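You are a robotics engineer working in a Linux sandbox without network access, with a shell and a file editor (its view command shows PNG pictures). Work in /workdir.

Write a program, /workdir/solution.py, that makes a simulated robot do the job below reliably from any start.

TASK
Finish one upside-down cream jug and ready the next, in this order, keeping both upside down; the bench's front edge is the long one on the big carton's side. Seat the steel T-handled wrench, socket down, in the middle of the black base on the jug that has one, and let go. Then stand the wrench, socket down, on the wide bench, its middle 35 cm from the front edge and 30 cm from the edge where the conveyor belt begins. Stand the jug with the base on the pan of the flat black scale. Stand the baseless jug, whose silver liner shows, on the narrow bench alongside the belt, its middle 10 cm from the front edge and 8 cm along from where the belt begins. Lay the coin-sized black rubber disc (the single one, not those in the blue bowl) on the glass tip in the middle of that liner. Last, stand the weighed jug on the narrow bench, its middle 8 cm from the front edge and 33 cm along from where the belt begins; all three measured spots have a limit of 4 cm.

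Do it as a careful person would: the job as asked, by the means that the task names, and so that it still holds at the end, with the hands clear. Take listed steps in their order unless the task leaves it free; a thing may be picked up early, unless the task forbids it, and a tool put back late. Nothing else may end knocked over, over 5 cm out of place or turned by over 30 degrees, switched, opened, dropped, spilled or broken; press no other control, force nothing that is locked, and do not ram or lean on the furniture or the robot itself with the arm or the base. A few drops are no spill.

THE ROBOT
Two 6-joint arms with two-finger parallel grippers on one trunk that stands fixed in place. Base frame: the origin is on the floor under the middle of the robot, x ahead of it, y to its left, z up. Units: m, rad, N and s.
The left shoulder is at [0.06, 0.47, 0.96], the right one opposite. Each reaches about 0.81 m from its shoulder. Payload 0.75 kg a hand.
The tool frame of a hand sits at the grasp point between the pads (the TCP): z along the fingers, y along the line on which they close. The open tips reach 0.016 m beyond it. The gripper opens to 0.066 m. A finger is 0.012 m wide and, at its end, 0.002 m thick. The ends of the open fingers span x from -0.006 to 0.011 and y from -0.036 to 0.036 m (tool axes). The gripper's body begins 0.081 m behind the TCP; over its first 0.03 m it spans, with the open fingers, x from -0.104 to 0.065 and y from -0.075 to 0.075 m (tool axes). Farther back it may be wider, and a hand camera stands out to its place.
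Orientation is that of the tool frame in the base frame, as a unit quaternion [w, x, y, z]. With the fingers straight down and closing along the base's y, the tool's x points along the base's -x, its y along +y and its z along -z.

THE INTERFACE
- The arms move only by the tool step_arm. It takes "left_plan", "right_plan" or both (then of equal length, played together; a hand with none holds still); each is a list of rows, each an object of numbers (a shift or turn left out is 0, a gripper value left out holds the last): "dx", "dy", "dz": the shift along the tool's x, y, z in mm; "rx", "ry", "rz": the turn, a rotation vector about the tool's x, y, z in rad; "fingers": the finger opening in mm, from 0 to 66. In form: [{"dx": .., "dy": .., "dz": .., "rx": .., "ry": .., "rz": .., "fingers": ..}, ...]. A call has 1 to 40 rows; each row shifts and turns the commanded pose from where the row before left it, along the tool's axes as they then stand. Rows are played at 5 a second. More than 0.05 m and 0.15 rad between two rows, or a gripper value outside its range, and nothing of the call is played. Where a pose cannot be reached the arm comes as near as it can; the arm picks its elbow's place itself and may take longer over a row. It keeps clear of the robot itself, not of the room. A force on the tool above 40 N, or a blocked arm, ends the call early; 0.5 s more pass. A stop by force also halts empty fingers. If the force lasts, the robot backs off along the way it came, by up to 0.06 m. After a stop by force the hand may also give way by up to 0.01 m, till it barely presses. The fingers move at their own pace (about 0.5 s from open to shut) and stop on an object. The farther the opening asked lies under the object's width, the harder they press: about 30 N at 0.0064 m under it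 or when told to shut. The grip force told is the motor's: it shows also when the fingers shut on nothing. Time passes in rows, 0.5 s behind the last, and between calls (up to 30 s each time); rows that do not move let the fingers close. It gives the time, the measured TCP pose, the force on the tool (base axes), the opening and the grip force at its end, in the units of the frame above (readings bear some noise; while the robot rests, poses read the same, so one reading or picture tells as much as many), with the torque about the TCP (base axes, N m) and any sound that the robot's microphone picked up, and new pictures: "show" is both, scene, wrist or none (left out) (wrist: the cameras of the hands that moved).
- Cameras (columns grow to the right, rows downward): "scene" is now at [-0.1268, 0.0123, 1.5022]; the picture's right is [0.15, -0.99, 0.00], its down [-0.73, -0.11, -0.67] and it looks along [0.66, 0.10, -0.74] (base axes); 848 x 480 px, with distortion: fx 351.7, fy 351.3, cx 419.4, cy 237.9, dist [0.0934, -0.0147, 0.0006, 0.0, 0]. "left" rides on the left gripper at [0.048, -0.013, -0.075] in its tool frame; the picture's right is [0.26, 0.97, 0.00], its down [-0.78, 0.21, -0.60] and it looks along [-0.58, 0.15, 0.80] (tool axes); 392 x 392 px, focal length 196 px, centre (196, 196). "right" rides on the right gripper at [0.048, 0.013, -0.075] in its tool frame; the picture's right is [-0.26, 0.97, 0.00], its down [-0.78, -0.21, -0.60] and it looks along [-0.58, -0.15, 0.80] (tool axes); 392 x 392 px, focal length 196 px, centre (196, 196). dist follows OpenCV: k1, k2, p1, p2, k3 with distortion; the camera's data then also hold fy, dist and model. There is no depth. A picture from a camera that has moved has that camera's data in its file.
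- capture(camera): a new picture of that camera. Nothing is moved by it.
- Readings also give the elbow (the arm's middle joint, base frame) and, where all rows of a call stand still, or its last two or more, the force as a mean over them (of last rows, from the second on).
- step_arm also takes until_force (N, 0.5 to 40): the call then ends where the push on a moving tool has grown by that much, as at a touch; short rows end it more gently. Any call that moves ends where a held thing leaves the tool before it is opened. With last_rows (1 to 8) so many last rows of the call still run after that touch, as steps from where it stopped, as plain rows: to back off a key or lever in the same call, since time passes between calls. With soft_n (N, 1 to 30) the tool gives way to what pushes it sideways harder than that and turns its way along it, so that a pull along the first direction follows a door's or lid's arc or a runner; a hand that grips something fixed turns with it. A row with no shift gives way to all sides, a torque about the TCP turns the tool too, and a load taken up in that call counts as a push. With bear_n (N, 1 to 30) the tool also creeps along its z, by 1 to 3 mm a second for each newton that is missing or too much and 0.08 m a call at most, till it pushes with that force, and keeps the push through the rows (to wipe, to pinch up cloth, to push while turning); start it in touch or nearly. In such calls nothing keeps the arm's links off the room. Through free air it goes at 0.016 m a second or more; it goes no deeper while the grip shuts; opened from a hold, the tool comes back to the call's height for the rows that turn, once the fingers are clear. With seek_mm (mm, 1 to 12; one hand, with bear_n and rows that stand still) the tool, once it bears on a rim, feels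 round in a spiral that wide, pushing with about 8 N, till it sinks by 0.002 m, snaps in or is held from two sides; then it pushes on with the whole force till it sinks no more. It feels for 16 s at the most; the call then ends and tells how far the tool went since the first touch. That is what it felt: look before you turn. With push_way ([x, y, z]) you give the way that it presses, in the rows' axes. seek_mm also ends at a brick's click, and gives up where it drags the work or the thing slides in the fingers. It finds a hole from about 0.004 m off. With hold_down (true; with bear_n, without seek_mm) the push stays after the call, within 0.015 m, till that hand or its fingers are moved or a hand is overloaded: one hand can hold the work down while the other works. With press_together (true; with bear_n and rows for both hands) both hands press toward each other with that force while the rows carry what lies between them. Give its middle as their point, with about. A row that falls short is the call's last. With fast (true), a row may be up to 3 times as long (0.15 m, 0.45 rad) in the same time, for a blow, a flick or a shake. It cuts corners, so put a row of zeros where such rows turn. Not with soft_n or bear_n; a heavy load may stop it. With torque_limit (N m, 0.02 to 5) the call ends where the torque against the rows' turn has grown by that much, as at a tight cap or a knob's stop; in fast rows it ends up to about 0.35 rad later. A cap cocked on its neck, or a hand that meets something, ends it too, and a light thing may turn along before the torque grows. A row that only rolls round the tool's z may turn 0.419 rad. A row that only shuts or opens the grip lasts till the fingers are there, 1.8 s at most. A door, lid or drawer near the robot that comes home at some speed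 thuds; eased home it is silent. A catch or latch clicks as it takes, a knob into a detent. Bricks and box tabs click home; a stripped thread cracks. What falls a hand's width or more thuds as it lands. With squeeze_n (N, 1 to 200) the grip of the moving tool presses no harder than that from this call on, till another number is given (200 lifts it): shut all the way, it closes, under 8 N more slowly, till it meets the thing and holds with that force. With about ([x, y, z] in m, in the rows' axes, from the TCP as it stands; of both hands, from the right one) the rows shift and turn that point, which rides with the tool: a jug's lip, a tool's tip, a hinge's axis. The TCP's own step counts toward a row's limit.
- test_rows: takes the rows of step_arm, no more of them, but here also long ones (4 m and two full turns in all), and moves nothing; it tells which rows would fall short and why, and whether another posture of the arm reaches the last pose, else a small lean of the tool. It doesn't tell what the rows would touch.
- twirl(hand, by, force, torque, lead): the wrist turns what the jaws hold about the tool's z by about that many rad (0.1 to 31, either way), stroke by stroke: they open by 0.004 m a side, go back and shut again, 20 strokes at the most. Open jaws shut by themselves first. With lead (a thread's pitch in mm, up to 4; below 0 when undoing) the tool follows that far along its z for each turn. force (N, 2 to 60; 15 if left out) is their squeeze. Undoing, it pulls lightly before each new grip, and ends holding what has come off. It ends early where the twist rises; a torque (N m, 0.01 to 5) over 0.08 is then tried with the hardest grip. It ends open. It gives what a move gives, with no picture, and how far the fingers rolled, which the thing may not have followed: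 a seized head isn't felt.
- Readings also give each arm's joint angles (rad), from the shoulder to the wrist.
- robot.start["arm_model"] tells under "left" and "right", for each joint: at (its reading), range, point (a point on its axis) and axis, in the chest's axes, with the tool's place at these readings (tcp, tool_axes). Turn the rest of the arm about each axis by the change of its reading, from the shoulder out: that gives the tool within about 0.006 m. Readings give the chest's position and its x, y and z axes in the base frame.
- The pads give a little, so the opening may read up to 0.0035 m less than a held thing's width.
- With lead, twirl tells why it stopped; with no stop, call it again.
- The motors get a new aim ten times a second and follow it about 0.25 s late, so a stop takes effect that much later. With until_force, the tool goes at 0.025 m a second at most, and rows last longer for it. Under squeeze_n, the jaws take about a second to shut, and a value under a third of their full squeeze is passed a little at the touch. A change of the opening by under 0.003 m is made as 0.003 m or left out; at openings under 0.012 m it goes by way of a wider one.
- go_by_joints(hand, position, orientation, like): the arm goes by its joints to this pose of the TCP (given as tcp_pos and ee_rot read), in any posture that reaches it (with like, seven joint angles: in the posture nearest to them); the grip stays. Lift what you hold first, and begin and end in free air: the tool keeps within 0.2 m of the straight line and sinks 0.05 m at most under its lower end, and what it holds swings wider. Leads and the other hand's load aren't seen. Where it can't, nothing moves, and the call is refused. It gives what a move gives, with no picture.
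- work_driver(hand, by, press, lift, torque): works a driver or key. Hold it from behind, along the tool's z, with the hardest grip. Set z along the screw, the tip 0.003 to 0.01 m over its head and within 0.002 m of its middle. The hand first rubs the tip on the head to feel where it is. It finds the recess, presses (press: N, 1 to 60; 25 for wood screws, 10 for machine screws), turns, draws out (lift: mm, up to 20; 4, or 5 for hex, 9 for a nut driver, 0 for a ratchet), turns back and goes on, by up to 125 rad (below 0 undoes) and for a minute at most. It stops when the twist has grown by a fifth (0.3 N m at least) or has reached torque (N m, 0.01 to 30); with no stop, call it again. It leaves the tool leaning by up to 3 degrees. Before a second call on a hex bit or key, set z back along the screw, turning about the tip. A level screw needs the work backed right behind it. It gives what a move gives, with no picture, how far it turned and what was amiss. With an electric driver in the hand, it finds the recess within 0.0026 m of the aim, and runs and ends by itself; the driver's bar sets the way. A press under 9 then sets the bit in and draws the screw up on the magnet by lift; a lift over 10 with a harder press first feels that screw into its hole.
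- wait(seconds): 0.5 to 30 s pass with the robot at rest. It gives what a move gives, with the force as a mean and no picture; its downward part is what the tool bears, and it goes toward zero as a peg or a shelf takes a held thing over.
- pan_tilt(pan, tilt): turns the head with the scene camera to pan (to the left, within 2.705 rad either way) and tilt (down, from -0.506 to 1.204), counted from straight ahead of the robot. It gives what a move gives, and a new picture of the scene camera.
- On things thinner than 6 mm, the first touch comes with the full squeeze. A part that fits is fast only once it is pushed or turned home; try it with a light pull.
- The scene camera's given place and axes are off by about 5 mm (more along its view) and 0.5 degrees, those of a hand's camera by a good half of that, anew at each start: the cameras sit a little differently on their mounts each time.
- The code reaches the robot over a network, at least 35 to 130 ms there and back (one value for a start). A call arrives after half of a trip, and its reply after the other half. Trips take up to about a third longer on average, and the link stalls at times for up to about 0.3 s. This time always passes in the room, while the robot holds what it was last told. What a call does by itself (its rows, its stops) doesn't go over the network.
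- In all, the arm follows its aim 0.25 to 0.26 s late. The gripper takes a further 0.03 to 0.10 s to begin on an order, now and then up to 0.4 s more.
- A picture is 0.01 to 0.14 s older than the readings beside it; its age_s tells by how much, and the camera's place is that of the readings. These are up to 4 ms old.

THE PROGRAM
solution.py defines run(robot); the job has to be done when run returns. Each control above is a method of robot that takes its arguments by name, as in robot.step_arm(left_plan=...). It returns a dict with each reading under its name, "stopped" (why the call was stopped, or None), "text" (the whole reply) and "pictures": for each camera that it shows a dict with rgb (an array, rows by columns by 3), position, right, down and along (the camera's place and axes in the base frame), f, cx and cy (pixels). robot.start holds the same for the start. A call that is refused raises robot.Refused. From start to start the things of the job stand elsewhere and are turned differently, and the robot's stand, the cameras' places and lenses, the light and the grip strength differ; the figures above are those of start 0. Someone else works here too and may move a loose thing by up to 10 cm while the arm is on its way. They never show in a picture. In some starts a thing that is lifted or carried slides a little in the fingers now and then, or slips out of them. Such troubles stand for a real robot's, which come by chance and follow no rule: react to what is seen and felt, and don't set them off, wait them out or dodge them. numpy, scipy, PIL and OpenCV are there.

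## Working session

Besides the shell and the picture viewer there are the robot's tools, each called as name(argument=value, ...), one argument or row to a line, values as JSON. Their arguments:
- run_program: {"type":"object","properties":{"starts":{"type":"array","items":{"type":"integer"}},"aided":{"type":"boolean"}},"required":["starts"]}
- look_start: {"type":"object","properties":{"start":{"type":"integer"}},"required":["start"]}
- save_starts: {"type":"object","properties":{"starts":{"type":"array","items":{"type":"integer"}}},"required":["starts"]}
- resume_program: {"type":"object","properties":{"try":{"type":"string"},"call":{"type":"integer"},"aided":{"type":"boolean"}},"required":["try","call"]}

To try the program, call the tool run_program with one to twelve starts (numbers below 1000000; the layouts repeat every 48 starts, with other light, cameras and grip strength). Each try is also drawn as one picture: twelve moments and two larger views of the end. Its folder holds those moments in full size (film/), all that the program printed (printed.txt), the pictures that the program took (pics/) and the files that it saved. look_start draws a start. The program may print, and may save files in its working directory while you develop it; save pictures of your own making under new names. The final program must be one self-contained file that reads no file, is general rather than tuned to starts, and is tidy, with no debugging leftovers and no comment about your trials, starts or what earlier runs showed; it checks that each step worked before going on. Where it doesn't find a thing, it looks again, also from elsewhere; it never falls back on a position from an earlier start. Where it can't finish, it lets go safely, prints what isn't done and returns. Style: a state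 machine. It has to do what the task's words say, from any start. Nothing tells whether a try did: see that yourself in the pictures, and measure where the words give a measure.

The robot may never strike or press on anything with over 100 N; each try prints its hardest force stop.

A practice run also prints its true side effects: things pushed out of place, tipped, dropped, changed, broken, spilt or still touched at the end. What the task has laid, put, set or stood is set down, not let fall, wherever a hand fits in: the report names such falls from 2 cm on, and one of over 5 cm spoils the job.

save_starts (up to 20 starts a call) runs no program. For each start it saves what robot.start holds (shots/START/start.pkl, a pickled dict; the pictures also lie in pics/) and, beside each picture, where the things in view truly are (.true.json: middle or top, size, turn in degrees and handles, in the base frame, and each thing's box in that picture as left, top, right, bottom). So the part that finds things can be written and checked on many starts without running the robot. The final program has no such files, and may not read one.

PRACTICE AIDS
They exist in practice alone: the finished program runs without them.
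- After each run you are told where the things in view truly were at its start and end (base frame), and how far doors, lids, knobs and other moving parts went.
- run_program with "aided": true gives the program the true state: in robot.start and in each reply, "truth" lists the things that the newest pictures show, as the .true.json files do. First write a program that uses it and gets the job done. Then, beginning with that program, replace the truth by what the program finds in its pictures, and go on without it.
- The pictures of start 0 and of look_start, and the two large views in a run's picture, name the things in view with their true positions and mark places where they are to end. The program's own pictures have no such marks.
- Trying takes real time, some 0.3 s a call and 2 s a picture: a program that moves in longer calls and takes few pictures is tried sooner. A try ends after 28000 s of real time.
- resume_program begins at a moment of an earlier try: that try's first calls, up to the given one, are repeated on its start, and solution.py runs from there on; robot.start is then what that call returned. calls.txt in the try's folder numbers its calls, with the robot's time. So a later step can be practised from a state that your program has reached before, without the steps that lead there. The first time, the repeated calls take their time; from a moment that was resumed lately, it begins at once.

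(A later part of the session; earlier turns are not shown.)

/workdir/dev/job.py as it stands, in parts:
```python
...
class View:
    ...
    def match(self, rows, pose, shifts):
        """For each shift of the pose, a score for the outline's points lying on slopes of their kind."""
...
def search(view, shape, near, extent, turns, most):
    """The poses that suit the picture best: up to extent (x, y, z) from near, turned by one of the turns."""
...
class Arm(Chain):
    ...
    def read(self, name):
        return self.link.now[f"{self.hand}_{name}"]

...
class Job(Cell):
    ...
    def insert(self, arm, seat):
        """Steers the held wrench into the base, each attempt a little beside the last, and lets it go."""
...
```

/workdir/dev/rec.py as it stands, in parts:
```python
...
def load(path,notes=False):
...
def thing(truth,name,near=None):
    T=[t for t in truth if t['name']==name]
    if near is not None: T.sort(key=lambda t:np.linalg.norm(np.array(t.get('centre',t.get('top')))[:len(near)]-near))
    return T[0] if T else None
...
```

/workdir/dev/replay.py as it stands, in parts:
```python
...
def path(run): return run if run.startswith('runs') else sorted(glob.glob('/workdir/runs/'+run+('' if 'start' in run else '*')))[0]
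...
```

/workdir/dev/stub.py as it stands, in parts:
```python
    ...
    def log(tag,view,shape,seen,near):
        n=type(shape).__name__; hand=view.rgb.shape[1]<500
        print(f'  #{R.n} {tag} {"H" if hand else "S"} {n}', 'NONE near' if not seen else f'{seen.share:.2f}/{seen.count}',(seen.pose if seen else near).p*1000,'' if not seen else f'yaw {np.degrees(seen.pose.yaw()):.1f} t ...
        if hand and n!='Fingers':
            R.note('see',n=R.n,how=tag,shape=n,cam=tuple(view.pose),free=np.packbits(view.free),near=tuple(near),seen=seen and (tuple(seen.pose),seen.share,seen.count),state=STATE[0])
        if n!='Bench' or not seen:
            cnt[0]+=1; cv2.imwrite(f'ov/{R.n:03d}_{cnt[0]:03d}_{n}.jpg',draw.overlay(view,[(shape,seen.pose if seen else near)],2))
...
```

```bash
cd /workdir && cat > /tmp/dw.py <<'E'
import re,glob,sys
import numpy as np
for d in sorted(glob.glob('/workdir/runs/0[34][0-9]_start*')):
    if int(d.split('/')[-1][:3])<35: continue
    try: L=open(d+'/out.txt').read().split('\n')
    except: continue
    state=None; cur=None; out=[]
    for l in L:
        m=re.match(r'#(\d+) (\w+) t=',l)
        if m: state=m.group(2)
        if state!='lay_disc' and state!='let_go': continue
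        m=re.search(r'take w ([\d.]+)',l)
        if m and state=='lay_disc': cur=dict(w=[float(m.group(1))],t=[],e=None,n=l.split()[0],end=''); out.append(cur); continue
        m=re.search(r'straddle_disc (\[.*\])',l)
        if cur is None: continue
        m=re.search(r'check_load w ([\d.]+) rubber.* t(\d+)',l)
        if m: cur['w'].append(float(m.group(1))); cur['t'].append(int(m.group(2)))
        m=re.search(r'compare est \[(.*?)\] \[.*?\] true \[(.*?)\]',l)
        if m: cur['e']=np.array(m.group(2).split(),float)-np.array(m.group(1).split(),float)
        if 'STOP' in l and 'left the tool' in l: cur['end']+=' LOST'+re.search(r'row \d+',l).group(0)
        m=re.search(r'is_seated (\w+) true (\[.*?\] t\d+)',l)
        if m and 'seat' not in cur['end']: cur['end']+=f' seat {m.group(1)} {m.group(2)}'
    for c in out:
        w=c['w']
        print(d.split('/')[-1].replace('start',''),'w',w[0],w[1:2],w[-1],'tilt',c['t'][:2],c['t'][-1:], 'err',None if c['e'] is None else c['e'].round(1),c['end'])
E
./py /tmp/dw.py
```

```text
035_13 w 24.0 [24.0] 22.4 tilt [2, 16] [23] err [-0.4 -1.   3.9]  seat True [-0.9 -0.3  1. ] t0
035_18 w 23.4 [23.4] 23.4 tilt [4, 10] [3] err [ 0.4  0.2 -0.5]  seat True [-0.1  0.3  1. ] t0
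035_26 w 22.6 [22.6] 22.6 tilt [1, 12] [2] err [-1.3 -1.3  2.2]  seat True [-1.  -0.4  1. ] t0
035_3 w 23.1 [23.1] 23.1 tilt [0, 3] [1] err [ 2.2  0.5 -1.2]  seat True [0.4 0.4 1. ] t0
035_7 w 23.8 [23.8] 23.5 tilt [2, 9] [1] err [ 1.4  1.2 -2.5]  seat True [ 1.  -0.4  1. ] t0
035_9 w 22.6 [22.6] 22.3 tilt [0, 8] [23] err [ 1.1  1.  -2.7]  seat False [ -11.5 -182.2 -223. ] t0
035_9 w 22.9 [22.9] 22.6 tilt [0, 8] [9] err [-0.2  0.3 -1.6]  seat False [  -8.5 -181.2 -223. ] t0
035_9 w 23.8 [23.8] 23.7 tilt [1, 3] [2] err [-1.7 -0.2  1.1]  seat True [-0.5 -0.2  1. ] t0
036_11 w 23.9 [23.9] 23.9 tilt [2, 2] [1] err [-0.1 -0.7  0.5]  seat True [-0.1 -0.4  1. ] t0
036_14 w 23.0 [23.0] 23.0 tilt [1, 1] [1] err [ 0.5  0.2 -0.9]  seat True [-1.1  1.5  1. ] t0
036_16 w 23.7 [23.7] 23.7 tilt [4, 9] [0] err [-0.7 -0.1  0.5]  seat False [ 0. -3.  6.] t23
036_17 w 25.6 [25.2] 25.2 tilt [0, 2] [1] err [-0.6 -2.2  2.1]  seat False [-1.  -3.1  6. ] t23
036_19 w 22.7 [22.7] 22.7 tilt [0, 8] [8] err [-5.2  1.3 -2.3]  LOSTrow 14 seat False [-19.1 -20.8  -3. ] t15
036_8 w 23.2 [23.2] 23.2 tilt [3, 9] [4] err [-0.6 -1.1  0.4]  seat True [ 0.2 -0.2  1. ] t0
037_19 w 23.8 [23.8] 23.8 tilt [15, 8] [2] err [-0.2  0.5 -0.3]  seat True [-0.1 -0.3  1. ] t0
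038_20 w 24.1 [24.1] 24.1 tilt [2, 9] [1] err [0.4 0.3 0.4]  seat True [-0.2 -0.5  1. ] t0
038_21 w 23.1 [23.1] 23.1 tilt [3] [3] err None  LOSTrow 12 seat False [ -53.1 -186.4 -223. ] t0
038_21 w 23.8 [23.8] 23.8 tilt [3, 14] [2] err [-0.4 -0.8  0.5]  seat True [ 0.9 -0.4  1. ] t0
038_22 w 24.1 [24.1] 24.1 tilt [0, 8] [1] err [-0.3  0.4 -0.4]  seat True [-0.7  0.1  1. ] t0
038_23 w 23.8 [23.8] 23.8 tilt [0, 10] [1] err [-0.1 -1.1  0.1]  seat True [0.1 0.5 1. ] t0
038_24 w 23.7 [23.7] 23.7 tilt [3, 10] [2] err [-0.2 -0.7 -1.4]  seat True [ 0.1 -0.4  1. ] t0
038_25 w 24.2 [24.2] 24.2 tilt [1, 8] [1] err [-0.3  0.2 -0.5]  seat True [-0.8 -0.3  1. ] t0
038_27 w 24.1 [24.1] 24.1 tilt [2, 1] [1] err [ 0.5 -0.3  0.7]  seat True [0. 0. 1.] t0
038_28 w 24.1 [24.1] 24.1 tilt [2, 7] [1] err [-1.7 -1.4  0.5]  seat False [-0.2 -2.1  5. ] t22
038_29 w 23.8 [23.5] 23.5 tilt [2, 9] [1] err [-0.4  0.3 -1.4]  seat True [-0.6 -0.1  1. ] t0
039_49 w 22.8 [22.8] 22.8 tilt [1, 10] [1] err [ 0.6  0.3 -0.3]  seat True [-0.2 -0.5  1. ] t0
039_50 w 22.8 [22.8] 22.8 tilt [0] [0] err None  LOSTrow 32 seat False [  78.    -2.9 -218. ] t147
039_54 w 23.7 [23.7] 23.7 tilt [2, 11] [1] err [-0.2  1.  -0.6]  seat False [1.6 2.3 5. ] t22
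039_56 w 24.6 [24.1] 24.1 tilt [3, 8] [1] err [-1.5 -1.3  0.9]  seat True [-0.4 -0.6  1. ] t0
039_58 w 25.9 [23.5] 23.5 tilt [0, 18] [7] err [-2.3 -3.5  7.3]  seat False [-6.1 -5.7  5. ] t26
039_60 w 23.0 [23.0] 23.0 tilt [0, 10] [1] err [-0.9  0.5 -1.6]  seat True [-0.2 -0.   1. ] t0
039_62 w 23.2 [23.2] 23.2 tilt [3, 3] [2] err [-0.8 -0.8  0.5]  seat True [0.1 0.3 1. ] t0
039_66 w 23.5 [23.5] 23.5 tilt [2, 10] [2] err [-1.4 -0.9 -0.1]  seat False [-1.9 -1.5  6. ] t23
039_67 w 23.1 [23.1] 23.1 tilt [2] [2] err None  LOSTrow 6 seat False [   2.7 -175.  -223. ] t0
039_67 w 24.1 [24.1] 24.1 tilt [2, 9] [1] err [-2.2 -0.8  0.8]  seat False [-3.3  0.   6. ] t24
039_68 w 23.5 [23.5] 23.5 tilt [0, 3] [1] err [ 1.8 -0.3  0.2]  seat True [ 0.9 -0.6  1. ] t0
039_74 w 23.7 [23.7] 23.7 tilt [2, 10] [1] err [-0.4 -0.8  0.6]  seat True [0.  0.1 1. ] t0
040_106 w 23.8 [23.8] 23.8 tilt [0, 9] [2] err [-1.2  0.9 -0.1]  seat False [-1.1  1.4  5. ] t22
040_108 w 24.8 [24.8] 24.8 tilt [0, 6] [1] err [ 0.2 -1.  -0.1]  seat True [1.  0.1 1. ] t0
040_48 w 24.6 [24.6] 24.6 tilt [2, 6] [1] err [-2.6 -0.8  0.7]  seat True [0.5 0.4 1. ] t0
040_51 w 23.5 [23.5] 23.5 tilt [1, 2] [2] err [-0.7 -1.9 -0.7]  LOSTrow 5 seat False [-7.5 -1.8  5. ] t26
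040_53 w 23.3 [23.3] 23.3 tilt [4, 10] [2] err [-1.3 -0.5 -0.3]  seat True [-0.4 -0.6  1. ] t0
040_56 w 24.9 [24.9] 24.9 tilt [3, 11] [1] err [-0.1 -0.7 -0.2]  seat True [ 0.  -1.1  1. ] t0
040_57 w 24.2 [24.2] 24.2 tilt [1, 8] [1] err [ 0.5  0.4 -0.7]  seat True [ 0.5 -0.8  1. ] t0
040_61 w 24.8 [24.8] 24.8 tilt [1, 2] [1] err [-0.6  0.5  0.3]  seat True [0.1 0.3 1. ] t0
040_63 w 24.1 [24.1] 24.1 tilt [2, 9] [1] err [-0.4 -1.4  0.2]  seat True [-0.1 -0.2  1. ] t0
040_70 w 23.0 [23.0] 23.0 tilt [0, 8] [2] err [-0.7 -0.2 -1.4]  seat True [-0.5  0.4  1. ] t0
041_108 w 22.9 [22.9] 22.9 tilt [1, 7] [1] err [ 0.7 -0.1 -1.1]  seat True [-0.  -0.4  1. ] t0
041_53 w 23.1 [23.1] 23.1 tilt [1, 9] [0] err [-0.2 -0.5  0. ]  seat False [ 1.  -2.6  6. ] t24
041_55 w 24.4 [24.4] 24.4 tilt [3, 9] [1] err [-0.4 -0.8 -0.3]  seat True [ 0.5 -0.2  1. ] t0
041_56 w 24.9 [24.9] 24.9 tilt [1, 9] [1] err [-1.2 -1.1 -0.1]  seat False [-2.4 -0.6  5. ] t22
041_57 w 24.4 [24.4] 24.4 tilt [1, 7] [4] err [ 0.2  1.6 -2. ]  seat False [0.4 3.  5. ] t22
041_61 w 24.8 [24.8] 24.8 tilt [0, 3] [2] err [ 0.2 -0.4  0.1]  seat True [ 0.5 -1.   1. ] t0
041_63 w 23.2 [23.2] 23.2 tilt [1, 8] [1] err [-0.1 -1.  -0.4]  seat True [-1.  -0.9  1. ] t0
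042_108 w 23.7 [25.2] 25.2 tilt [4, 11] [4] err [ 2.5  2.4 -2.5]  seat False [4.  2.7 6. ] t25
042_50 w 24.3 [24.3] 24.3 tilt [2, 3] [1] err [-0.8 -1.2  1.1]  seat False [-1.8 -3.2  6. ] t23
042_51 w 22.8 [22.8] 22.8 tilt [1, 1] [1] err [-0.2 -0.3 -0.3]  seat True [-0.2 -0.5  1. ] t0
042_53 w 22.9 [22.9] 22.9 tilt [1, 10] [3] err [-1.1 -0.6 -0.3]  seat True [-0.4 -0.6  1. ] t0
042_55 w 24.1 [24.1] 24.1 tilt [3, 7] [2] err [-0.6 -0.3 -0.5]  seat True [ 0.  -0.6  1. ] t0
042_56 w 25.2 [23.5] 23.5 tilt [1] [1] err None  LOSTrow 33 seat False [ -41.   -74.9 -223. ] t0
042_57 w 23.8 [23.8] 23.8 tilt [0, 8] [1] err [-0.2 -0.1 -0.6]  seat True [ 0.3 -1.   1. ] t0
042_58 w 23.1 [23.1] 23.1 tilt [2, 2] [0] err [-1.1 -1.4  0.8]  seat False [-2.5 -1.8  6. ] t23
042_63 w 23.8 [23.8] 23.8 tilt [1, 9] [1] err [ 0.1 -0.7 -0.4]  seat True [-0.5  0.   1. ] t0
```

```bash
cd /workdir && for d in src_bak_0340 src_bak_0430 src_bak_0600 src_bak_0730 src_bak_0840; do echo == $d; grep -h -A7 "def disc_holds" $d/p*.py | cut -c1-170; done; grep -n "class BaselessJug" -A32 src/p1*.py; ls dev; ls runs | cut -c1-3 | uniq -c | tr '\n' ' '
```

```text
== src_bak_0340
def disc_holds():
    """Lightly by its knob, for the rubber gives."""
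    for yaw, lean in grid(np.arange(24) * np.pi / 12, [0.0, 0.1, 0.2, 0.3, 0.45, 0.6, 0.75]):
        yield Hold(pinch(0.004 * UP, yaw, lean), 0.042, (0.005, 0.031), 4 * lean ** 2, 5.0)


HOLDS = {
    "wrench": list(wrench_holds()),
== src_bak_0430
def disc_holds():
    """Lightly across its rim, for the rubber gives, with the tips' lower corners beside its middle."""
    for yaw, lean in grid(np.arange(24) * np.pi / 12, [0.1, 0.2, 0.3, 0.45, 0.6]):
        yield Hold(pinch(np.zeros(3), yaw, lean, 0.008), 0.042, (0.019, 0.031), 12 * (lean - 0.22) ** 2, 5.0)


HOLDS = {
    "wrench": list(wrench_holds()),
== src_bak_0600
def disc_holds():
    """Lightly across its rim, for the rubber gives, with the tips' lower corners beside its middle."""
    for yaw, lean in grid(np.arange(24) * np.pi / 12, [0.1, 0.2, 0.3, 0.45, 0.6]):
        yield Hold(pinch(np.zeros(3), yaw, lean, 0.008), 0.042, (0.019, 0.031), 12 * (lean - 0.22) ** 2, 5.0)


HOLDS = {
    "wrench": list(wrench_holds()),
== src_bak_0730
def disc_holds():
    """Lightly across its rim, for the rubber gives, with the tips' lower corners beside its middle."""
    for yaw, lean in grid(np.arange(24) * np.pi / 12, [0.1, 0.2, 0.3, 0.45, 0.6]):
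        yield Hold(pinch(np.zeros(3), yaw, lean, 0.008), 0.042, (0.019, 0.031), 12 * (lean - 0.22) ** 2, 5.0)


HOLDS = {
    "wrench": list(wrench_holds()),
== src_bak_0840
def disc_holds():
    """Lightly across its rim, for the rubber gives, with the tips' lower corners beside its middle."""
    for yaw, lean in grid(np.arange(24) * np.pi / 12, [0.1, 0.2, 0.3, 0.45, 0.6]):
        yield Hold(pinch(np.zeros(3), yaw, lean, 0.008), 0.042, (0.019, 0.031), 12 * (lean - 0.22) ** 2, 5.0, 0.24)


HOLDS = {
    "wrench": list(wrench_holds()),
224:class BaselessJug(Jug):
225-    SEAT, LIP = 0.223, 0.007   # the height of the liner's dome, and of the glass tip over it
226-    LINER = np.array([0.0633, 0.0633, 0.0445])
227-
228-    def round_outline(self, eye):
229-        bore = circle(self.BORE - self.flare(eye), self.top, self.dense(40, eye), DARK)
230-        return np.vstack([super().round_outline(eye), bore])
231-
232-    @classmethod
233-    def dome(cls, radius):
234-        """The height of the liner at a distance from the axis, counted from its top."""
235-        wide, _, high = cls.LINER
236-        return high * (np.sqrt(1 - np.minimum(radius / wide, 1) ** 2) - 1)
237-
238-    def liner(self, eye):
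239-        """The dome's outline, as far as it shows through the opening."""
240-        rows = egg((self.SEAT - self.LINER[2]) * UP, self.LINER, eye, self.dense(36, eye), ANY)
241-        opening = rows[:, :3] + (eye - rows[:, :3]) * (self.top - rows[:, 2:3]) / (eye[2] - rows[:, 2:3])
242-        return rows[(length(opening[:, :2]) < self.BORE - 0.004) & (rows[:, 2] > 0.185)]
243-
244-    def outline(self, eye, round_part=True, turning_part=True):
245-        near = round_part and length(eye - self.top * UP) < 0.35
246-        return np.vstack([super().outline(eye, round_part, turning_part), self.liner(eye) if near else NO_OUTLINE])
247-
248-    def has_colour(self, view, pose):
249-        return self.darkness(view, pose) < 0.9
250-
251-
252-class Wrench(Shape):
253-    """Socket down, with its rod along x."""
254-
255-    top = 0.06
256-    symmetry = np.pi
__pycache__
arm.py
base.py
bundle.py
bundle2.py
cal1.py
cal2.py
data.py
dims.npy
draw.py
ed.py
ex.py
exp_disc.py
exp_knob.py
exp_nudge.py
exp_resume.py
exp_step.py
fing.py
fing2.py
fing3.pkl
fing3.py
fl.py
fr.py
fric.py
fric2.py
gshape.py
hv.py
hyst.py
job.py
kp.py
lg.py
mo.py
mont.py
moves.py
mv.py
ov.py
pairs.py
plan.py
rec.py
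rect.py
replay.py
seen.py
show.py
state.pkl
state.py
stiff.py
stub.py
sum.sh
t_bench.py
t_bl.py
t_bl2.py
t_bl3.py
t_bl4.py
t_disc.py
t_disc2.py
t_disc3.py
t_disc4.py
t_disc5.py
t_disc6.py
t_held.py
t_hold.py
t_mask.py
t_over.py
t_rect.py
t_scene.py
t_yaw.py
vis.py
viz.py
      1 003       1 004       2 005       3 006       1 007       1 008       1 009       1 010       1 011      12 012       1 013       1 014       1 015       1 016       2 017       1 018       4 019       1 020       1 021       1 022       1 023       3 024       1 025       4 026       1 027       3 028       1 029       1 030       1 031       6 032       1 033       4 034       6 035       6 036       1 037       9 038      12 039      12 040       8 041      10 042 
```

```bash
cd /workdir && for r in 036_start19 038_start21 039_start50 039_start67 040_start51 042_start56 035_start9 039_start58 035_start13; do echo == $r; grep -i "drop\|side effect\|fell\|fall" runs/$r/printed.txt runs/$r/calls.txt | cut -c1-250 | head -5; done; cat /tmp/slips.py; ./py /tmp/slips.py | tail -40
```

```text
== 036_start19
== 038_start21
== 039_start50
== 039_start67
== 040_start51
== 042_start56
== 035_start9
== 039_start58
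== 035_start13
import sys,glob,os; sys.path.insert(0,'/workdir/dev')
import rec, numpy as np, pickle
for d in sorted(glob.glob('/workdir/runs/03[2-9]*')+glob.glob('/workdir/runs/0[4-9]*')):
    if not os.path.exists(d+'/out.txt') or 'left the tool' not in open(d+'/out.txt').read(): continue
    f=open(d+'/log.pkl','rb'); n=-1; prev=None; tg=0
    while True:
        try: nm,k,r=pickle.load(f)
        except EOFError: break
        if nm=='note': continue
        n+=1
        for h in ('left','right'):
            if h+'_plan' in k and k[h+'_plan'][0].get('fingers')==0: tg=r['clock']; pg=r[h+'_tcp_pos']
        if r.get('stopped') and 'left the tool' in r['stopped']:
            h='left' if 'left_plan' in k else 'right'
            print(d[-12:],n,r['stopped'][:18],len(k[h+'_plan']),'t since grip %.1f'%(r['clock']-tg),'from',prev[h+'_tcp_pos'],'to',r[h+'_tcp_pos'],'w',prev[h+'_gripper_width'],r[h+'_gripper_width'],r[h+'_grip_force'])
            if len(sys.argv)>1: print('   ',[l for l in r['text'].split('\n') if 'sound' in l or 'thud' in l])
        prev=r
/036_start14 140 stopped in row 6 ( 6 t since grip 0.0 from [0.5329, -0.1608, 1.0076] to [0.5344, -0.1612, 1.01] w 0.0434 0.0 26.1
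/036_start19 270 stopped in row 14  15 t since grip 14.5 from [0.4064, -0.1138, 1.1124] to [0.4363, -0.0305, 1.01] w 0.0227 0.0 9.0
/037_start19 58 stopped in row 12  34 t since grip 10.3 from [0.5425, -0.1448, 1.0228] to [0.5357, -0.1518, 1.0247] w 0.023 0.0 26.2
/038_start21 191 stopped in row 12  32 t since grip 6.7 from [0.3941, -0.2071, 0.7711] to [0.3808, -0.221, 0.9081] w 0.0231 0.0 9.9
/039_start50 210 stopped in row 32  33 t since grip 10.3 from [0.4263, -0.206, 0.7654] to [0.3831, -0.1164, 1.1113] w 0.0228 0.0009 0.0
/039_start54 113 stopped in row 7 ( 8 t since grip 2.5 from [0.3381, -0.1386, 0.9813] to [0.3387, -0.1395, 1.0259] w 0.0237 0.0 25.9
/039_start61 107 stopped in row 13  26 t since grip 9.6 from [0.6252, 0.2773, 0.8083] to [0.6221, 0.2939, 0.8659] w 0.0076 0.0 17.4
/039_start62 23 stopped in row 8 ( 40 t since grip 7.6 from [0.3941, -0.2898, 0.811] to [0.3892, -0.2917, 0.8908] w 0.0069 0.0 25.6
/039_start62 225 stopped in row 6 ( 34 t since grip 9.1 from [0.5561, -0.2333, 1.0208] to [0.552, -0.2375, 1.0295] w 0.0239 0.0 26.0
/039_start66 113 stopped in row 7 ( 7 t since grip 2.8 from [0.3413, -0.1793, 0.9806] to [0.3396, -0.1798, 1.0276] w 0.0235 0.0 25.7
/039_start67 217 stopped in row 6 ( 29 t since grip 5.5 from [0.4307, -0.2095, 0.7679] to [0.4226, -0.214, 0.8519] w 0.0231 0.0 21.9
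/040_start50 67 stopped in row 22  22 t since grip 15.0 from [0.4633, -0.1039, 1.0578] to [0.7461, 0.3152, 1.0166] w 0.0105 0.0 25.4
/040_start51 204 stopped in row 5 ( 5 t since grip 18.0 from [0.4444, -0.0374, 1.0024] to [0.4453, -0.0415, 0.9816] w 0.0235 0.0046 0.0
/040_start51 246 stopped in row 30  40 t since grip 13.4 from [0.6054, -0.2295, 1.0178] to [0.5202, -0.2879, 1.0335] w 0.0236 0.0 25.9
/040_start55 21 stopped in row 6 ( 6 t since grip 2.2 from [0.3905, -0.3368, 0.7826] to [0.3923, -0.3352, 0.8168] w 0.007 0.0 20.2
/040_start56 210 stopped in row 6 ( 6 t since grip 7.8 from [0.5062, -0.1958, 1.0255] to [0.5071, -0.1951, 1.0228] w 0.0229 0.0 18.7
/040_start56 226 stopped in row 5 ( 5 t since grip 2.1 from [0.518, -0.2577, 1.0053] to [0.5178, -0.2592, 1.0369] w 0.0229 0.0 19.7
/040_start61 222 stopped in row 5 ( 6 t since grip 7.0 from [0.4545, -0.1877, 1.018] to [0.4521, -0.1907, 1.0388] w 0.0234 0.0 17.1
/041_start50 77 stopped in row 22  22 t since grip 18.5 from [0.7759, 0.3182, 1.0603] to [0.7819, 0.3476, 1.0298] w 0.0072 0.0 25.1
/041_start57 273 stopped in row 5 ( 5 t since grip 2.2 from [0.5161, -0.1494, 1.0077] to [0.5146, -0.1494, 1.0408] w 0.0231 0.0 18.4
/041_start61 125 stopped in row 1 ( 1 t since grip 15.3 from [0.447, -0.1872, 1.0208] to [0.4463, -0.1878, 1.0297] w 0.0234 0.0 16.3
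/042_start51 21 stopped in row 6 ( 6 t since grip 2.2 from [0.4413, -0.2897, 0.7843] to [0.4431, -0.2893, 0.8205] w 0.0072 0.0 25.4
/042_start51 237 stopped in row 5 ( 5 t since grip 1.9 from [0.5959, -0.2288, 0.9982] to [0.5955, -0.2295, 1.032] w 0.0238 0.0 25.8
/042_start56 164 stopped in row 33  33 t since grip 10.7 from [0.378, -0.2611, 0.768] to [0.3843, -0.1502, 1.1292] w 0.0235 0.0061 0.0
/042_start61 114 stopped in row 15  17 t since grip 10.3 from [0.2945, -0.1359, 1.0238] to [0.44, -0.1873, 1.0293] w 0.0234 0.0 17.5
```

```bash
cd /workdir && cat dev/exp_knob.py; echo ------; cat dev/exp_disc.py | head -60; grep -l "knob\|exp_knob" runs/*/solution.py; for r in $(grep -l "knob" runs/*/solution.py); do d=$(dirname $r); echo == $d; cat $d/printed.txt | head -50 | cut -c1-200; done
```

```text
import sys; sys.path.insert(0,'/workdir/dev')
import numpy as np, rec, job
from job import *
np.set_printoptions(suppress=True,precision=1,linewidth=200)
def run(robot):
    R=rec.Rec(robot); J=Job(R); rec.restore(J,job); arm=J.arms['right']; arm.reset()
    def st(tag=''):
        arm.picture(); d=rec.thing(R.truth,'rubber tip guard'); t=rec.thing(R.truth,'glass tip of the liner') or {'top':[0,0,0]}
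        m=np.array(d['centre'])-t['top']-[0,0,.004]
        if tag: print(R.n,tag,m*1000,'tilt',d['tilt'],d['foot_top_z'],'w',arm.width(),arm.read('grip_force'),'tool',arm.tool().p*1000)
        return m
    def goto(g,n=6,tag=''):
        for i in range(n):
            e=np.array(g)/1000-st()
            if np.abs(e[:2]).max()<.0006 and abs(e[2])<.0026: break
            if abs(e[2])>.0026 or length(e)>.004: arm.move(arm.tool().shifted(e),speed=.04)
            else: arm.inch(e*[1,1,0])
        st(tag)
    pose=J.measure(arm,'disc',.008); yaw=bearing(-arm.tool().R[:,0])
    hold=Hold(pose.inverse()@pinch(pose.p+.0048*UP,yaw,.12,.005),.034,(0,1),0,3.)
    arm.move(backed(pose@hold.tool,.02),fingers=hold.opening)
    for i in range(4):
        pose=J.measure(arm,'disc',.008); m=(pose@hold.tool).local(arm.tool().p); print(m*1000)
        if length(m)<.0015: break
        arm.settle(pose@hold.tool,.001)
    arm.relax(); st('straddled')
    for f in (3,5):
        arm.grip(0,f); st(f'shut {f}')
    arm.load=Load('disc',Disc(),hold,arm.tool().inverse()@pose,pose,arm.width(),arm.sag.copy()); J.things.pop('disc')
    arm.rise(.03); st('lifted')
    arm.grip(0,5); st('5N')
    jug=J.things['baseless'].shifted(arm.offset); seat=upright(jug.put(BaselessJug.SEAT*UP),pose.yaw())
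    J.travel(arm,J.holding(arm,seat.shifted(.06*UP))); st('over')
    for off in OFFS:
        goto([*off,12],8,f'over {off}')
        arm.inch(np.array([0,0,-.01]),.006); st('  low')
        if off is not OFFS[-1]: arm.rise(.012)
    arm.relax(); arm.grip(.024); st('released')
OFFS=[(0,2),(0,4),(-4,0),(0,0)]
------
import sys; sys.path.insert(0,'/workdir/dev')
import numpy as np, rec
from job import *
np.set_printoptions(suppress=True,precision=1)
def run(robot):
    R=rec.Rec(robot); link=Link(R); arm=Arm(link,'right')
    def st(tag=''):
        arm.picture(); d=rec.thing(R.truth,'rubber tip guard'); t=rec.thing(R.truth,'glass tip of the liner')
        m=np.array(d['centre'])-t['top']-[0,0,.004]
        if tag: print(tag,m*1000,'tilt',d['tilt'],d['foot_top_z'],'w',arm.width(),arm.read('wrist_force'))
        return m
    def goto(g,n=6,tag=''):
        for i in range(n):
            m=st()
            e=np.array(g)/1000-m
            if np.abs(e[:2]).max()<.0006 and abs(e[2])<.0016: break
            arm.move(arm.tool().shifted(e),speed=.02)
        st(tag)
    arm.by_joints(arm.joints()-[0,.03,0,0,0,0])
    for off in OFFS:
        goto([*off,12],8,f'over {off}')
        arm.move(arm.tool().shifted([0,0,-.006]),speed=.02); st('  mid')
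        arm.move(arm.tool().shifted([0,0,-.006]),speed=.02); st('  low')
        if off is not OFFS[-1]: arm.move(arm.tool().shifted([0,0,.014]),speed=.02)
    arm.grip(.03); st('released')
OFFS=[(2,0),(0,3),(-4,0),(0,0)]
```

```bash
cd /workdir && for d in runs/0[12][0-9]_*; do if ! cmp -s $d/solution.py dev/stub.py; then echo $d $(wc -l < $d/solution.py) $(grep -c "disc" $d/solution.py) $(ls -la --time-style=+%H:%M $d/solution.py | awk '{print $6}'); fi; done | awk '{print $1,$2,$3,$4}' | column -c 200; ls -la --time-style=+%d_%H:%M dev/exp*
```

```text
-rw-r--r-- 1 agent agent 1164 26_01:25 dev/exp_disc.py
-rw-r--r-- 1 agent agent 2003 26_07:35 dev/exp_knob.py
-rw-r--r-- 1 agent agent 1064 26_08:34 dev/exp_nudge.py
-rw-r--r-- 1 agent agent  590 26_11:12 dev/exp_resume.py
-rw-r--r-- 1 agent agent 1030 26_04:21 dev/exp_step.pybash: column: command not found
```

```bash
cd /workdir && grep -l "knob\|straddled" runs/*/printed.txt runs/*/*.py 2>/dev/null | grep -v job.py | head; ls -d runs/0[23]* | tr '\n' ' '; ls /workdir/pics | head; for d in runs/0[23]*; do if [ -f $d/printed.txt ] && grep -q "straddled\|shut 3" $d/printed.txt; then echo == $d; cat $d/printed.txt | cut -c1-200; fi; done
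```

```text
runs/029_start6/printed.txt
runs/030_start6/printed.txt
runs/031_start6/printed.txt
runs/029_start6/solution.py
runs/030_start6/solution.py
runs/031_start6/solution.py
runs/020_start2 runs/021_start4 runs/022_start4 runs/023_start4 runs/024_start12 runs/024_start2 runs/024_start4 runs/025_start4 runs/026_start12 runs/026_start2 runs/026_start4 runs/026_start6 runs/027_start4 runs/028_start12 runs/028_start2 runs/028_start6 runs/029_start6 runs/030_start6 runs/031_start6 runs/032_start0 runs/032_start10 runs/032_start15 runs/032_start2 runs/032_start4 runs/032_start5 runs/033_start0 runs/034_start1 runs/034_start10 runs/034_start12 runs/034_start6 runs/035_start13 runs/035_start18 runs/035_start26 runs/035_start3 runs/035_start7 runs/035_start9 runs/036_start11 runs/036_start14 runs/036_start16 runs/036_start17 runs/036_start19 runs/036_start8 runs/037_start19 runs/038_start20 runs/038_start21 runs/038_start22 runs/038_start23 runs/038_start24 runs/038_start25 runs/038_start27 runs/038_start28 runs/038_start29 runs/039_start49 runs/039_start50 runs/039_start54 runs/039_start56 runs/039_start58 runs/039_start60 runs/039_start61 runs/039_start62 runs/039_start66 runs/039_start67 runs/039_start68 runs/039_start74 == runs/029_start6
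[-0.7 -2.3 -5.3]
10 straddled [  -8. -181. -224.] tilt 5 [0.717, 0.728] w 0.0223 0.7 tool [ 381.9 -260.   741.9]
12 shut 2 [  -7. -181. -224.] tilt 3 [0.718, 0.728] w 0.0187 1.3 tool [ 380.9 -259.1  742.4]
14 lifted [  -7. -181. -223.] tilt 0 [0.72, 0.728] w 0.0 3.2 tool [ 379.  -261.8  770. ]
16 4N [  -7. -181. -223.] tilt 0 [0.72, 0.728] w 0.0 3.1 tool [ 378.7 -262.2  770.3]
19 over [  -7. -181. -223.] tilt 0 [0.72, 0.728] w 0.0 3.9 tool [ 388.2  -78.  1024. ]
Traceback (most recent call last):
  File "solution.py", line 31, in run
    goto([*off,12],8,f'over {off}')
    ~~~~^^^^^^^^^^^^^^^^^^^^^^^^^^^
  File "solution.py", line 16, in goto
    if abs(e[2])>.0026 or length(e)>.004: arm.move(arm.tool().shifted(e),speed=.04)
                                          ~~~~~~~~^^^^^^^^^^^^^^^^^^^^^^^^^^^^^^^^^
  File "/workdir/dev/job.py", line 1040, in move
    raise Trouble(f"the {self.hand} arm cannot reach {np.round(tools[-1].p, 2)}")
job.Trouble: the right arm cannot reach [0.4 0.1 1.3]
== runs/030_start6
[  2.1   0.2 -19.1]
[-0.2 -0.1  0.4]
8 straddled [  -8. -181. -223.] tilt 0 [0.72, 0.728] w 0.0338 0.0 tool [ 379.3 -260.   741. ]
10 shut 3 [  -7. -181. -223.] tilt 2 [0.719, 0.728] w 0.0194 3.8 tool [ 379.7 -260.2  741.6]
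12 lifted [  -7. -181. -223.] tilt 0 [0.72, 0.728] w 0.0 1.6 tool [ 376.4 -261.9  770.2]
14 5N [  -7. -181. -223.] tilt 0 [0.72, 0.728] w 0.0 1.2 tool [ 376.4 -262.   770.5]
17 over [  -7. -181. -223.] tilt 0 [0.72, 0.728] w 0.0 1.2 tool [ 386.2  -77.9 1022.7]
Traceback (most recent call last):
  File "solution.py", line 35, in run
    goto([*off,12],8,f'over {off}')
    ~~~~^^^^^^^^^^^^^^^^^^^^^^^^^^^
  File "solution.py", line 16, in goto
    if abs(e[2])>.0026 or length(e)>.004: arm.move(arm.tool().shifted(e),speed=.04)
                                          ~~~~~~~~^^^^^^^^^^^^^^^^^^^^^^^^^^^^^^^^^
  File "/workdir/dev/job.py", line 1040, in move
    raise Trouble(f"the {self.hand} arm cannot reach {np.round(tools[-1].p, 2)}")
job.Trouble: the right arm cannot reach [0.4 0.1 1.3]
== runs/031_start6
[  3.5  -0.7 -19.3]
[ 0.2 -0.2 -0. ]
10 straddled [  -8. -181. -223.] tilt 0 [0.72, 0.728] w 0.0338 0.0 tool [ 379.9 -258.2  743.2]
12 shut 3 [  -9. -180. -222.] tilt 1 [0.72, 0.729] w 0.0068 24.8 tool [ 380.4 -258.3  744.4]
14 shut 5 [  -9. -180. -222.] tilt 1 [0.72, 0.729] w 0.0068 25.0 tool [ 380.3 -258.2  744.5]
16 lifted [ -10. -180. -193.] tilt 1 [0.749, 0.758] w 0.0068 24.8 tool [ 379.2 -258.3  773. ]
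18 5N [ -10. -180. -193.] tilt 1 [0.749, 0.758] w 0.0068 24.9 tool [ 378.8 -258.5  773.2]
21 over [-3. -2. 62.] tilt 3 [1.004, 1.014] w 0.0068 24.4 tool [ 386.7  -76.3 1026.6]
43 over (0, 2) [ 0.  2. 12.] tilt 3 [0.954, 0.964] w 0.0068 24.3 tool [389.7 -73.3 976. ]
74   low [0. 4. 7.] tilt 0 [0.95, 0.958] w 0.0068 24.8 tool [390.7 -71.7 970.7]
79 over (0, 4) [ 0.  4. 11.] tilt 0 [0.954, 0.962] w 0.0068 25.5 tool [390.3 -71.1 975.3]
110   low [1. 5. 7.] tilt 2 [0.949, 0.959] w 0.0068 25.4 tool [391.4 -70.1 970.4]
119 over (-4, 0) [-4.  0. 13.] tilt 0 [0.956, 0.964] w 0.0068 24.7 tool [386.3 -74.7 977. ]
150   low [-4.  0.  7.] tilt 4 [0.949, 0.959] w 0.0068 24.7 tool [386.6 -74.9 970.6]
162 over (0, 0) [ 0.  0. 10.] tilt 3 [0.952, 0.962] w 0.0068 24.3 tool [390.8 -75.3 974.3]
193   low [0. 0. 7.] tilt 2 [0.949, 0.959] w 0.0068 24.7 tool [391.2 -74.5 970.6]
196 released [0. 0. 1.] tilt 0 [0.943, 0.952] w 0.0238 0.0 tool [391.5 -73.4 972.9]
```

```bash
cd /workdir && cat /tmp/tr.py; for a in "042_start56 159 164" "039_start50 204 210" "036_start19 262 270" "040_start51 194 204" "042_start108 164 172" "039_start58 150 175"; do set -- $a; echo == $a; ./py - <<E
import pickle,numpy as np,sys
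sys.path.insert(0,'/workdir/dev')
import rec
f=open('/workdir/runs/$1/log.pkl','rb'); n=-1
while True:
    try: nm,k,r=pickle.load(f)
    except EOFError: break
    if nm=='note': continue
    n+=1
    if $2<=n<=$3:
        t=rec.thing(r.get('truth') or [],'rubber tip guard')
        print(n,nm,len(k.get('right_plan',[])),k.get('squeeze_n'),r['clock'],r['right_tcp_pos'],r['right_gripper_width'],r['right_grip_force'],t and (t['centre'],t['tilt']), [l for l in r['text'].split('\n') if 'sound' in l.lower() or 'thud' in l])
E
done 2>&1 | cut -c1-200
```

```text
import sys,pickle; sys.path.insert(0,'/workdir/dev')
from job import *; import rec
np.set_printoptions(suppress=True,precision=1,linewidth=220)
run,h,a,b=sys.argv[1],sys.argv[2],int(sys.argv[3]),int(sys.argv[4]); name=sys.argv[5] if len(sys.argv)>5 else 'socket wrench'
f=open('/workdir/runs/'+run+'/log.pkl','rb'); n=-1; C=Chain(h)
while n<b:
    try: nm,k,r=pickle.load(f)
    except EOFError: break
    if nm=='note': continue
    n+=1
    if n>=a:
        q=np.delete(np.array(r[h+'_joint angles']),2); t=rec.thing(r.get('truth') or [],name) if r['pictures'] else None
        print(n,nm[:4],len(k.get(h+'_plan',[])),'t%.1f'%r['clock'],np.array(r[h+'_tcp_pos'])*1000,'up',C.forward(q).R[2].round(2).tolist(),'q',np.degrees(q).round().tolist(),'w%.1f'%(r[h+'_gripper_width']*1000),'F',r[h+'_wrist_force'],'STOP' if r.get('stopped') else '',(np.array(t['centre'])*1000,t['yaw'],t['tilt'],t['foot_top_z']) if t else '')
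== 042_start56 159 164
159 step_arm 1 None 324.4 [0.379, -0.2594, 0.7387] 0.0423 0.8 ([0.38, -0.26, 0.724], 0) []
160 step_arm 1 None 325.2 [0.3789, -0.2594, 0.7388] 0.0423 0.2 ([0.38, -0.26, 0.724], 0) []
161 step_arm 6 4.0 328.5 [0.3783, -0.2591, 0.7388] 0.0252 2.1 ([0.377, -0.259, 0.724], 0) []
162 step_arm 6 None 330.3 [0.3783, -0.261, 0.768] 0.0235 4.3 ([0.377, -0.261, 0.753], 1) []
163 step_arm 1 None 331.1 [0.378, -0.2611, 0.768] 0.0235 4.7 ([0.377, -0.261, 0.753], 1) []
164 step_arm 33 None 339.2 [0.3843, -0.1502, 1.1292] 0.0061 0.0 ([0.359, -0.152, 0.724], 0) ['heard: thud, thud']
== 039_start50 204 210
204 step_arm 1 None 408.4 [0.4262, -0.2071, 0.7358] 0.0426 1.8 ([0.43, -0.21, 0.724], 0) []
205 step_arm 1 None 409.2 [0.4254, -0.2068, 0.7359] 0.042 0.1 ([0.43, -0.21, 0.724], 0) []
206 step_arm 1 None 409.9 [0.4255, -0.2068, 0.736] 0.042 0.1 ([0.43, -0.21, 0.724], 0) []
207 step_arm 6 5.0 413.0 [0.4264, -0.2065, 0.7363] 0.0228 5.1 ([0.432, -0.209, 0.724], 0) []
208 step_arm 6 None 414.8 [0.4265, -0.2059, 0.7653] 0.0228 5.7 ([0.431, -0.209, 0.753], 0) []
209 step_arm 1 None 415.5 [0.4263, -0.206, 0.7654] 0.0228 5.4 ([0.431, -0.209, 0.753], 0) []
210 step_arm 33 None 423.3 [0.3831, -0.1164, 1.1113] 0.0009 0.0 ([0.515, -0.029, 0.729], 147) ['heard: thud, thud']
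== 036_start19 262 270
262 step_arm 1 None 454.4 [0.4294, -0.2101, 0.7398] 0.042 0.6 ([0.43, -0.21, 0.724], 0) []
263 step_arm 1 None 455.2 [0.4306, -0.2091, 0.7405] 0.042 0.1 ([0.43, -0.21, 0.724], 0) []
264 step_arm 1 None 456.0 [0.4304, -0.2097, 0.7399] 0.042 0.0 ([0.43, -0.21, 0.724], 0) []
265 step_arm 6 5.0 459.3 [0.4298, -0.2096, 0.7405] 0.0227 4.9 ([0.428, -0.209, 0.724], 0) []
266 step_arm 6 None 461.1 [0.4286, -0.2093, 0.769] 0.0227 5.3 ([0.427, -0.209, 0.753], 0) []
267 step_arm 1 None 461.8 [0.4284, -0.2094, 0.7692] 0.0227 5.0 ([0.427, -0.209, 0.753], 0) []
268 step_arm 29 None 468.5 [0.4062, -0.114, 1.1122] 0.0227 5.0 ([0.408, -0.109, 1.096], 8) []
269 step_arm 1 None 469.3 [0.4064, -0.1138, 1.1124] 0.0227 5.5 ([0.408, -0.109, 1.096], 8) []
270 step_arm 15 None 473.8 [0.4363, -0.0305, 1.01] 0.0 9.0 ([0.425, -0.046, 0.944], 15) []
== 040_start51 194 204
194 step_arm 1 None 406.5 [0.4322, -0.2125, 0.7409] 0.0419 0.8 ([0.43, -0.21, 0.724], 0) []
195 step_arm 1 None 407.2 [0.432, -0.2126, 0.7407] 0.0415 0.0 ([0.43, -0.21, 0.724], 0) []
196 step_arm 1 None 408.0 [0.4319, -0.2127, 0.7408] 0.0416 0.2 ([0.43, -0.21, 0.724], 0) []
197 step_arm 6 4.0 411.6 [0.4316, -0.2126, 0.7409] 0.0235 4.6 ([0.428, -0.21, 0.725], 1) []
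198 step_arm 6 None 413.3 [0.4298, -0.2135, 0.7705] 0.0235 4.0 ([0.427, -0.211, 0.754], 1) []
199 step_arm 1 None 414.1 [0.4298, -0.2134, 0.7707] 0.0235 4.1 ([0.427, -0.211, 0.754], 1) []
200 step_arm 31 None 421.3 [0.4073, -0.0987, 1.1228] 0.0235 3.7 ([0.407, -0.095, 1.11], 2) []
201 step_arm 1 None 422.1 [0.4074, -0.0982, 1.1229] 0.0235 4.6 ([0.407, -0.095, 1.11], 2) []
202 step_arm 15 None 426.6 [0.4443, -0.0375, 1.0024] 0.0235 4.4 ([0.443, -0.033, 0.989], 2) []
203 step_arm 1 None 427.3 [0.4444, -0.0374, 1.0024] 0.0235 4.4 ([0.443, -0.033, 0.989], 2) []
204 step_arm 5 None 429.6 [0.4453, -0.0415, 0.9816] 0.0046 0.0 ([0.438, -0.035, 0.952], 26) []
== 042_start108 164 172
164 step_arm 1 None 336.7 [0.4293, -0.2527, 0.7357] 0.0422 0.4 ([0.43, -0.26, 0.724], 0) []
165 step_arm 1 None 337.4 [0.4292, -0.2529, 0.7358] 0.0422 0.1 ([0.43, -0.26, 0.724], 0) []
166 step_arm 6 4.0 341.0 [0.4294, -0.2522, 0.7361] 0.0237 3.9 ([0.43, -0.261, 0.725], 4) []
167 step_arm 6 None 343.3 [0.4272, -0.2551, 0.7634] 0.0252 2.2 ([0.427, -0.263, 0.753], 4) []
168 step_arm 1 None 344.1 [0.4272, -0.2551, 0.7635] 0.0252 2.8 ([0.427, -0.262, 0.753], 4) []
169 step_arm 30 None 351.3 [0.409, -0.1458, 1.1177] 0.0252 1.7 ([0.405, -0.145, 1.106], 11) []
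170 step_arm 1 None 352.1 [0.4092, -0.1455, 1.1179] 0.0252 2.0 ([0.405, -0.145, 1.107], 11) []
171 step_arm 15 None 356.5 [0.4382, -0.0756, 0.998] 0.0252 1.9 ([0.434, -0.078, 0.985], 7) []
172 step_arm 1 None 357.3 [0.4383, -0.0754, 0.9982] 0.0252 1.8 ([0.434, -0.077, 0.986], 7) []
== 039_start58 150 175
150 step_arm 0 None 320.4 [0.2762, -0.5204, 1.1512] 0.066 0.1 ([0.33, -0.26, 0.724], 0) []
151 step_arm 0 None 321.2 [0.2761, -0.5204, 1.1513] 0.066 0.1 ([0.33, -0.26, 0.724], 0) []
152 step_arm 0 None 322.0 [0.2761, -0.5204, 1.1513] 0.066 0.0 ([0.33, -0.26, 0.724], 0) []
153 step_arm 0 200 324.4 [0.276, -0.5204, 1.1513] 0.066 0.1 ([0.33, -0.26, 0.724], 0) []
154 step_arm 0 None 326.1 [0.276, -0.5204, 1.1514] 0.066 0.2 ([0.33, -0.26, 0.724], 0) []
155 step_arm 0 None 327.4 [0.276, -0.5204, 1.1514] 0.066 0.0 ([0.33, -0.26, 0.724], 0) []
156 step_arm 0 None 332.8 [0.2758, -0.5204, 1.1515] 0.066 0.1 ([0.33, -0.26, 0.724], 0) []
157 pan_tilt 0 None 333.8 [0.2758, -0.5204, 1.1516] 0.066 0.0 ([0.33, -0.26, 0.724], 0) []
158 pan_tilt 0 None 335.3 [0.2758, -0.5204, 1.1516] 0.066 0.1 ([0.33, -0.26, 0.724], 0) []
159 step_arm 40 None 344.8 [0.3185, -0.2589, 0.9837] 0.066 0.1 ([0.33, -0.26, 0.724], 0) []
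160 step_arm 5 None 346.3 [0.3208, -0.2568, 0.8696] 0.066 0.0 ([0.33, -0.26, 0.724], 0) []
161 step_arm 1 None 347.1 [0.3206, -0.2569, 0.8692] 0.066 0.1 ([0.33, -0.26, 0.724], 0) []
162 step_arm 5 None 348.8 [0.3333, -0.2652, 0.7942] 0.066 0.1 ([0.33, -0.26, 0.724], 0) []
163 step_arm 1 None 349.5 [0.3339, -0.2653, 0.794] 0.066 0.2 ([0.33, -0.26, 0.724], 0) []
164 step_arm 3 None 350.8 [0.3265, -0.2622, 0.7731] 0.042 0.0 ([0.33, -0.26, 0.724], 0) []
165 step_arm 1 None 351.5 [0.3261, -0.2623, 0.7721] 0.042 0.0 ([0.33, -0.26, 0.724], 0) []
166 step_arm 6 None 353.4 [0.3243, -0.2586, 0.7469] 0.042 0.0 ([0.33, -0.26, 0.724], 0) []
167 step_arm 3 None 354.6 [0.3246, -0.259, 0.74] 0.042 0.1 ([0.33, -0.26, 0.724], 0) []
168 step_arm 1 None 355.4 [0.325, -0.2587, 0.7368] 0.0427 2.4 ([0.33, -0.26, 0.724], 0) []
169 step_arm 1 None 356.1 [0.3249, -0.259, 0.7369] 0.042 0.0 ([0.33, -0.26, 0.724], 0) []
170 step_arm 1 None 356.9 [0.3246, -0.2586, 0.737] 0.042 0.1 ([0.33, -0.26, 0.724], 0) []
171 step_arm 4 None 358.3 [0.3216, -0.2607, 0.7456] 0.042 0.0 ([0.33, -0.26, 0.724], 0) []
172 step_arm 3 None 359.5 [0.3249, -0.2575, 0.7427] 0.042 0.1 ([0.33, -0.26, 0.724], 0) []
173 step_arm 1 None 360.3 [0.3253, -0.2578, 0.737] 0.042 0.1 ([0.33, -0.26, 0.724], 0) []
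174 step_arm 1 None 361.0 [0.3253, -0.2578, 0.737] 0.0419 0.0 ([0.33, -0.26, 0.724], 0) []
175 step_arm 1 None 361.8 [0.3252, -0.2578, 0.7371] 0.0419 0.1 ([0.33, -0.26, 0.724], 0) []
```

```bash
cd /workdir && cat > /tmp/sl.py <<'E'
import re,glob
import numpy as np
for d in sorted(glob.glob('/workdir/runs/03[5-9]_start*')+glob.glob('/workdir/runs/04[0-9]_start*')):
    try: L=open(d+'/out.txt').read().split('\n')
    except: continue
    first=False; out=[]; slip='left the tool' in '\n'.join(L)
    for l in L:
        if ' take w ' in l: first=True
        m=re.search(r'#(\d+) held H (\w+) ([\d.]+)/(\d+).* d \[(.*)\]',l)
        if m:
            dd=np.array(m.group(5).split(),float)
            if not first and np.linalg.norm(dd)>2.2 and float(m.group(3))>.7: out.append(f'{m.group(1)}{m.group(2)[:5]} {dd.round(0).astype(int).tolist()}')
            first=False
    print(d.split('/')[-1].replace('start',''),'SLIP' if slip else '    ',' '.join(out)[:200])
E
./py /tmp/sl.py
```

```text
035_13      143Basel [1, -2, -2]
035_18      
035_26      149Basel [-1, -1, -2] 151Basel [-4, 2, 6]
035_3      138Basel [0, 1, -2]
035_7      233Disc [-1, -1, 2]
035_9      216Disc [2, 2, 4] 294Disc [0, -3, 1]
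036_11      
036_14 SLIP 76Wrenc [-2, 2, 0]
036_16      132Basel [0, -1, -9] 134Basel [1, 0, -3]
036_17      26Wrenc [-2, -1, 2] 132Basel [-2, 0, -2] 134Basel [-2, 0, -2]
036_19 SLIP 208Based [0, -1, -2] 237Basel [1, -2, -1]
036_8      
037_19 SLIP 
038_20      
038_21 SLIP 156Basel [0, -1, -2] 158Basel [2, 0, -2]
038_22      
038_23      
038_24      
038_25      94Wrenc [-2, 4, 2]
038_27      74Wrenc [2, -2, -1] 173Basel [-11, 2, 4] 175Basel [2, 0, -3]
038_28      128Basel [-1, -4, -12]
038_29      
039_49      68Wrenc [-3, 2, 0]
039_50 SLIP 180Basel [-1, 0, -7] 182Basel [1, 1, 3]
039_54 SLIP 168Basel [1, -2, -2]
039_56      
039_58      70Wrenc [-1, 2, 1] 191Disc [2, 3, -3]
039_60      78Wrenc [10, 2, -4]
039_61 SLIP 
039_62 SLIP 
039_66 SLIP 
039_67 SLIP 186Basel [0, 0, -3]
039_68      147Wrenc [-3, 0, 2] 218Basel [3, -2, -8]
039_74      
040_106      
040_108      153Basel [0, -1, -3] 155Basel [-1, 5, -5]
040_48      169Basel [3, -2, -13]
040_50 SLIP 
040_51 SLIP 73Wrenc [2, -4, 0] 138Basel [1, 0, -4] 140Basel [12, 0, -10]
040_53      142Basel [5, -1, -9]
040_55 SLIP 82Wrenc [9, -11, -8]
040_56 SLIP 24Wrenc [-3, -2, -2] 67Wrenc [-2, 2, 1]
040_57      148Basel [1, -1, -3]
040_61 SLIP 
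040_63      185Basel [0, 1, 3]
040_70      119Based [0, 0, -2]
041_108      150Basel [0, 4, 1]
041_50 SLIP 
041_53      
041_55      102Based [0, 0, 3]
041_56      
041_57 SLIP 197Disc [-1, -1, 2]
041_61 SLIP 123Based [0, -1, -2] 179Basel [-4, 1, 2]
041_63      102Based [0, 0, -6] 133Basel [2, 0, -4]
042_108      134Basel [-1, 3, 0]
042_50      
042_51 SLIP 157Basel [6, 0, -9]
042_53      146Basel [1, 0, -3]
042_55      
042_56 SLIP 24Wrenc [-2, -1, -2]
042_57      
042_58      147Basel [0, 0, -2]
042_61 SLIP 
042_63      165Basel [2, -2, -5]
```

```bash
cd /workdir && ls runs/031_start6/pics | head -8; ls runs/042_start56/pics | sed -n '30,50p' | tr '\n' ' '; cat > /tmp/dp.py <<'E'
import pickle,numpy as np,sys,cv2
sys.path.insert(0,'/workdir/dev')
def pics(run,ns,hand='right'):
    f=open('/workdir/runs/'+run+'/log.pkl','rb'); n=-1; out=[]
    while True:
        try: nm,k,r=pickle.load(f)
        except EOFError: break
        if nm=='note': continue
        n+=1
        if n in ns and r['pictures'].get(hand): out.append(r['pictures'][hand]['rgb'])
    return out
if __name__=='__main__':
    ims=[]
    for a in sys.argv[1:]:
        run,ns=a.split(':'); ims+=pics(run,[int(x) for x in ns.split(',')])
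    ims=[cv2.resize(cv2.cvtColor(np.clip((i[120:280,130:290]/255.)**.55*255,0,255).astype(np.uint8),cv2.COLOR_RGB2BGR),None,fx=3,fy=3,interpolation=cv2.INTER_CUBIC) for i in ims]
    while len(ims)%3: ims.append(ims[0]*0)
    cv2.imwrite('/workdir/view/a.png',np.vstack([np.hstack(ims[i:i+3]) for i in range(0,len(ims),3)]))
E
./py /tmp/dp.py 042_start56:160,163 042_start108:165,168,170 031_start6:10,12,16,21
```

```text
224_right.json
224_right.png
226_right.json
226_right.png
228_right.json
228_right.png
232_right.json
232_right.png
053_right.png 063_right.json 063_right.png 066_scene.json 066_scene.png 069_left.json 069_left.png 072_left.json 072_left.png 083_left.json 083_left.png 087_left.json 087_left.png 089_left.json 089_left.png 104_scene.json 104_scene.png 105_scene.json 105_scene.png 106_scene.json 106_scene.png Traceback (most recent call last):
  File "/tmp/dp.py", line 16, in <module>
    ims=[cv2.resize(cv2.cvtColor(np.clip((i[120:280,130:290]/255.)**.55*255,0,255).astype(np.uint8),cv2.COLOR_RGB2BGR),None,fx=3,fy=3,interpolation=cv2.INTER_CUBIC) for i in ims]
                                          ~^^^^^^^^^^^^^^^^^
IndexError: too many indices for array: array is 1-dimensional, but 2 were indexed
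```

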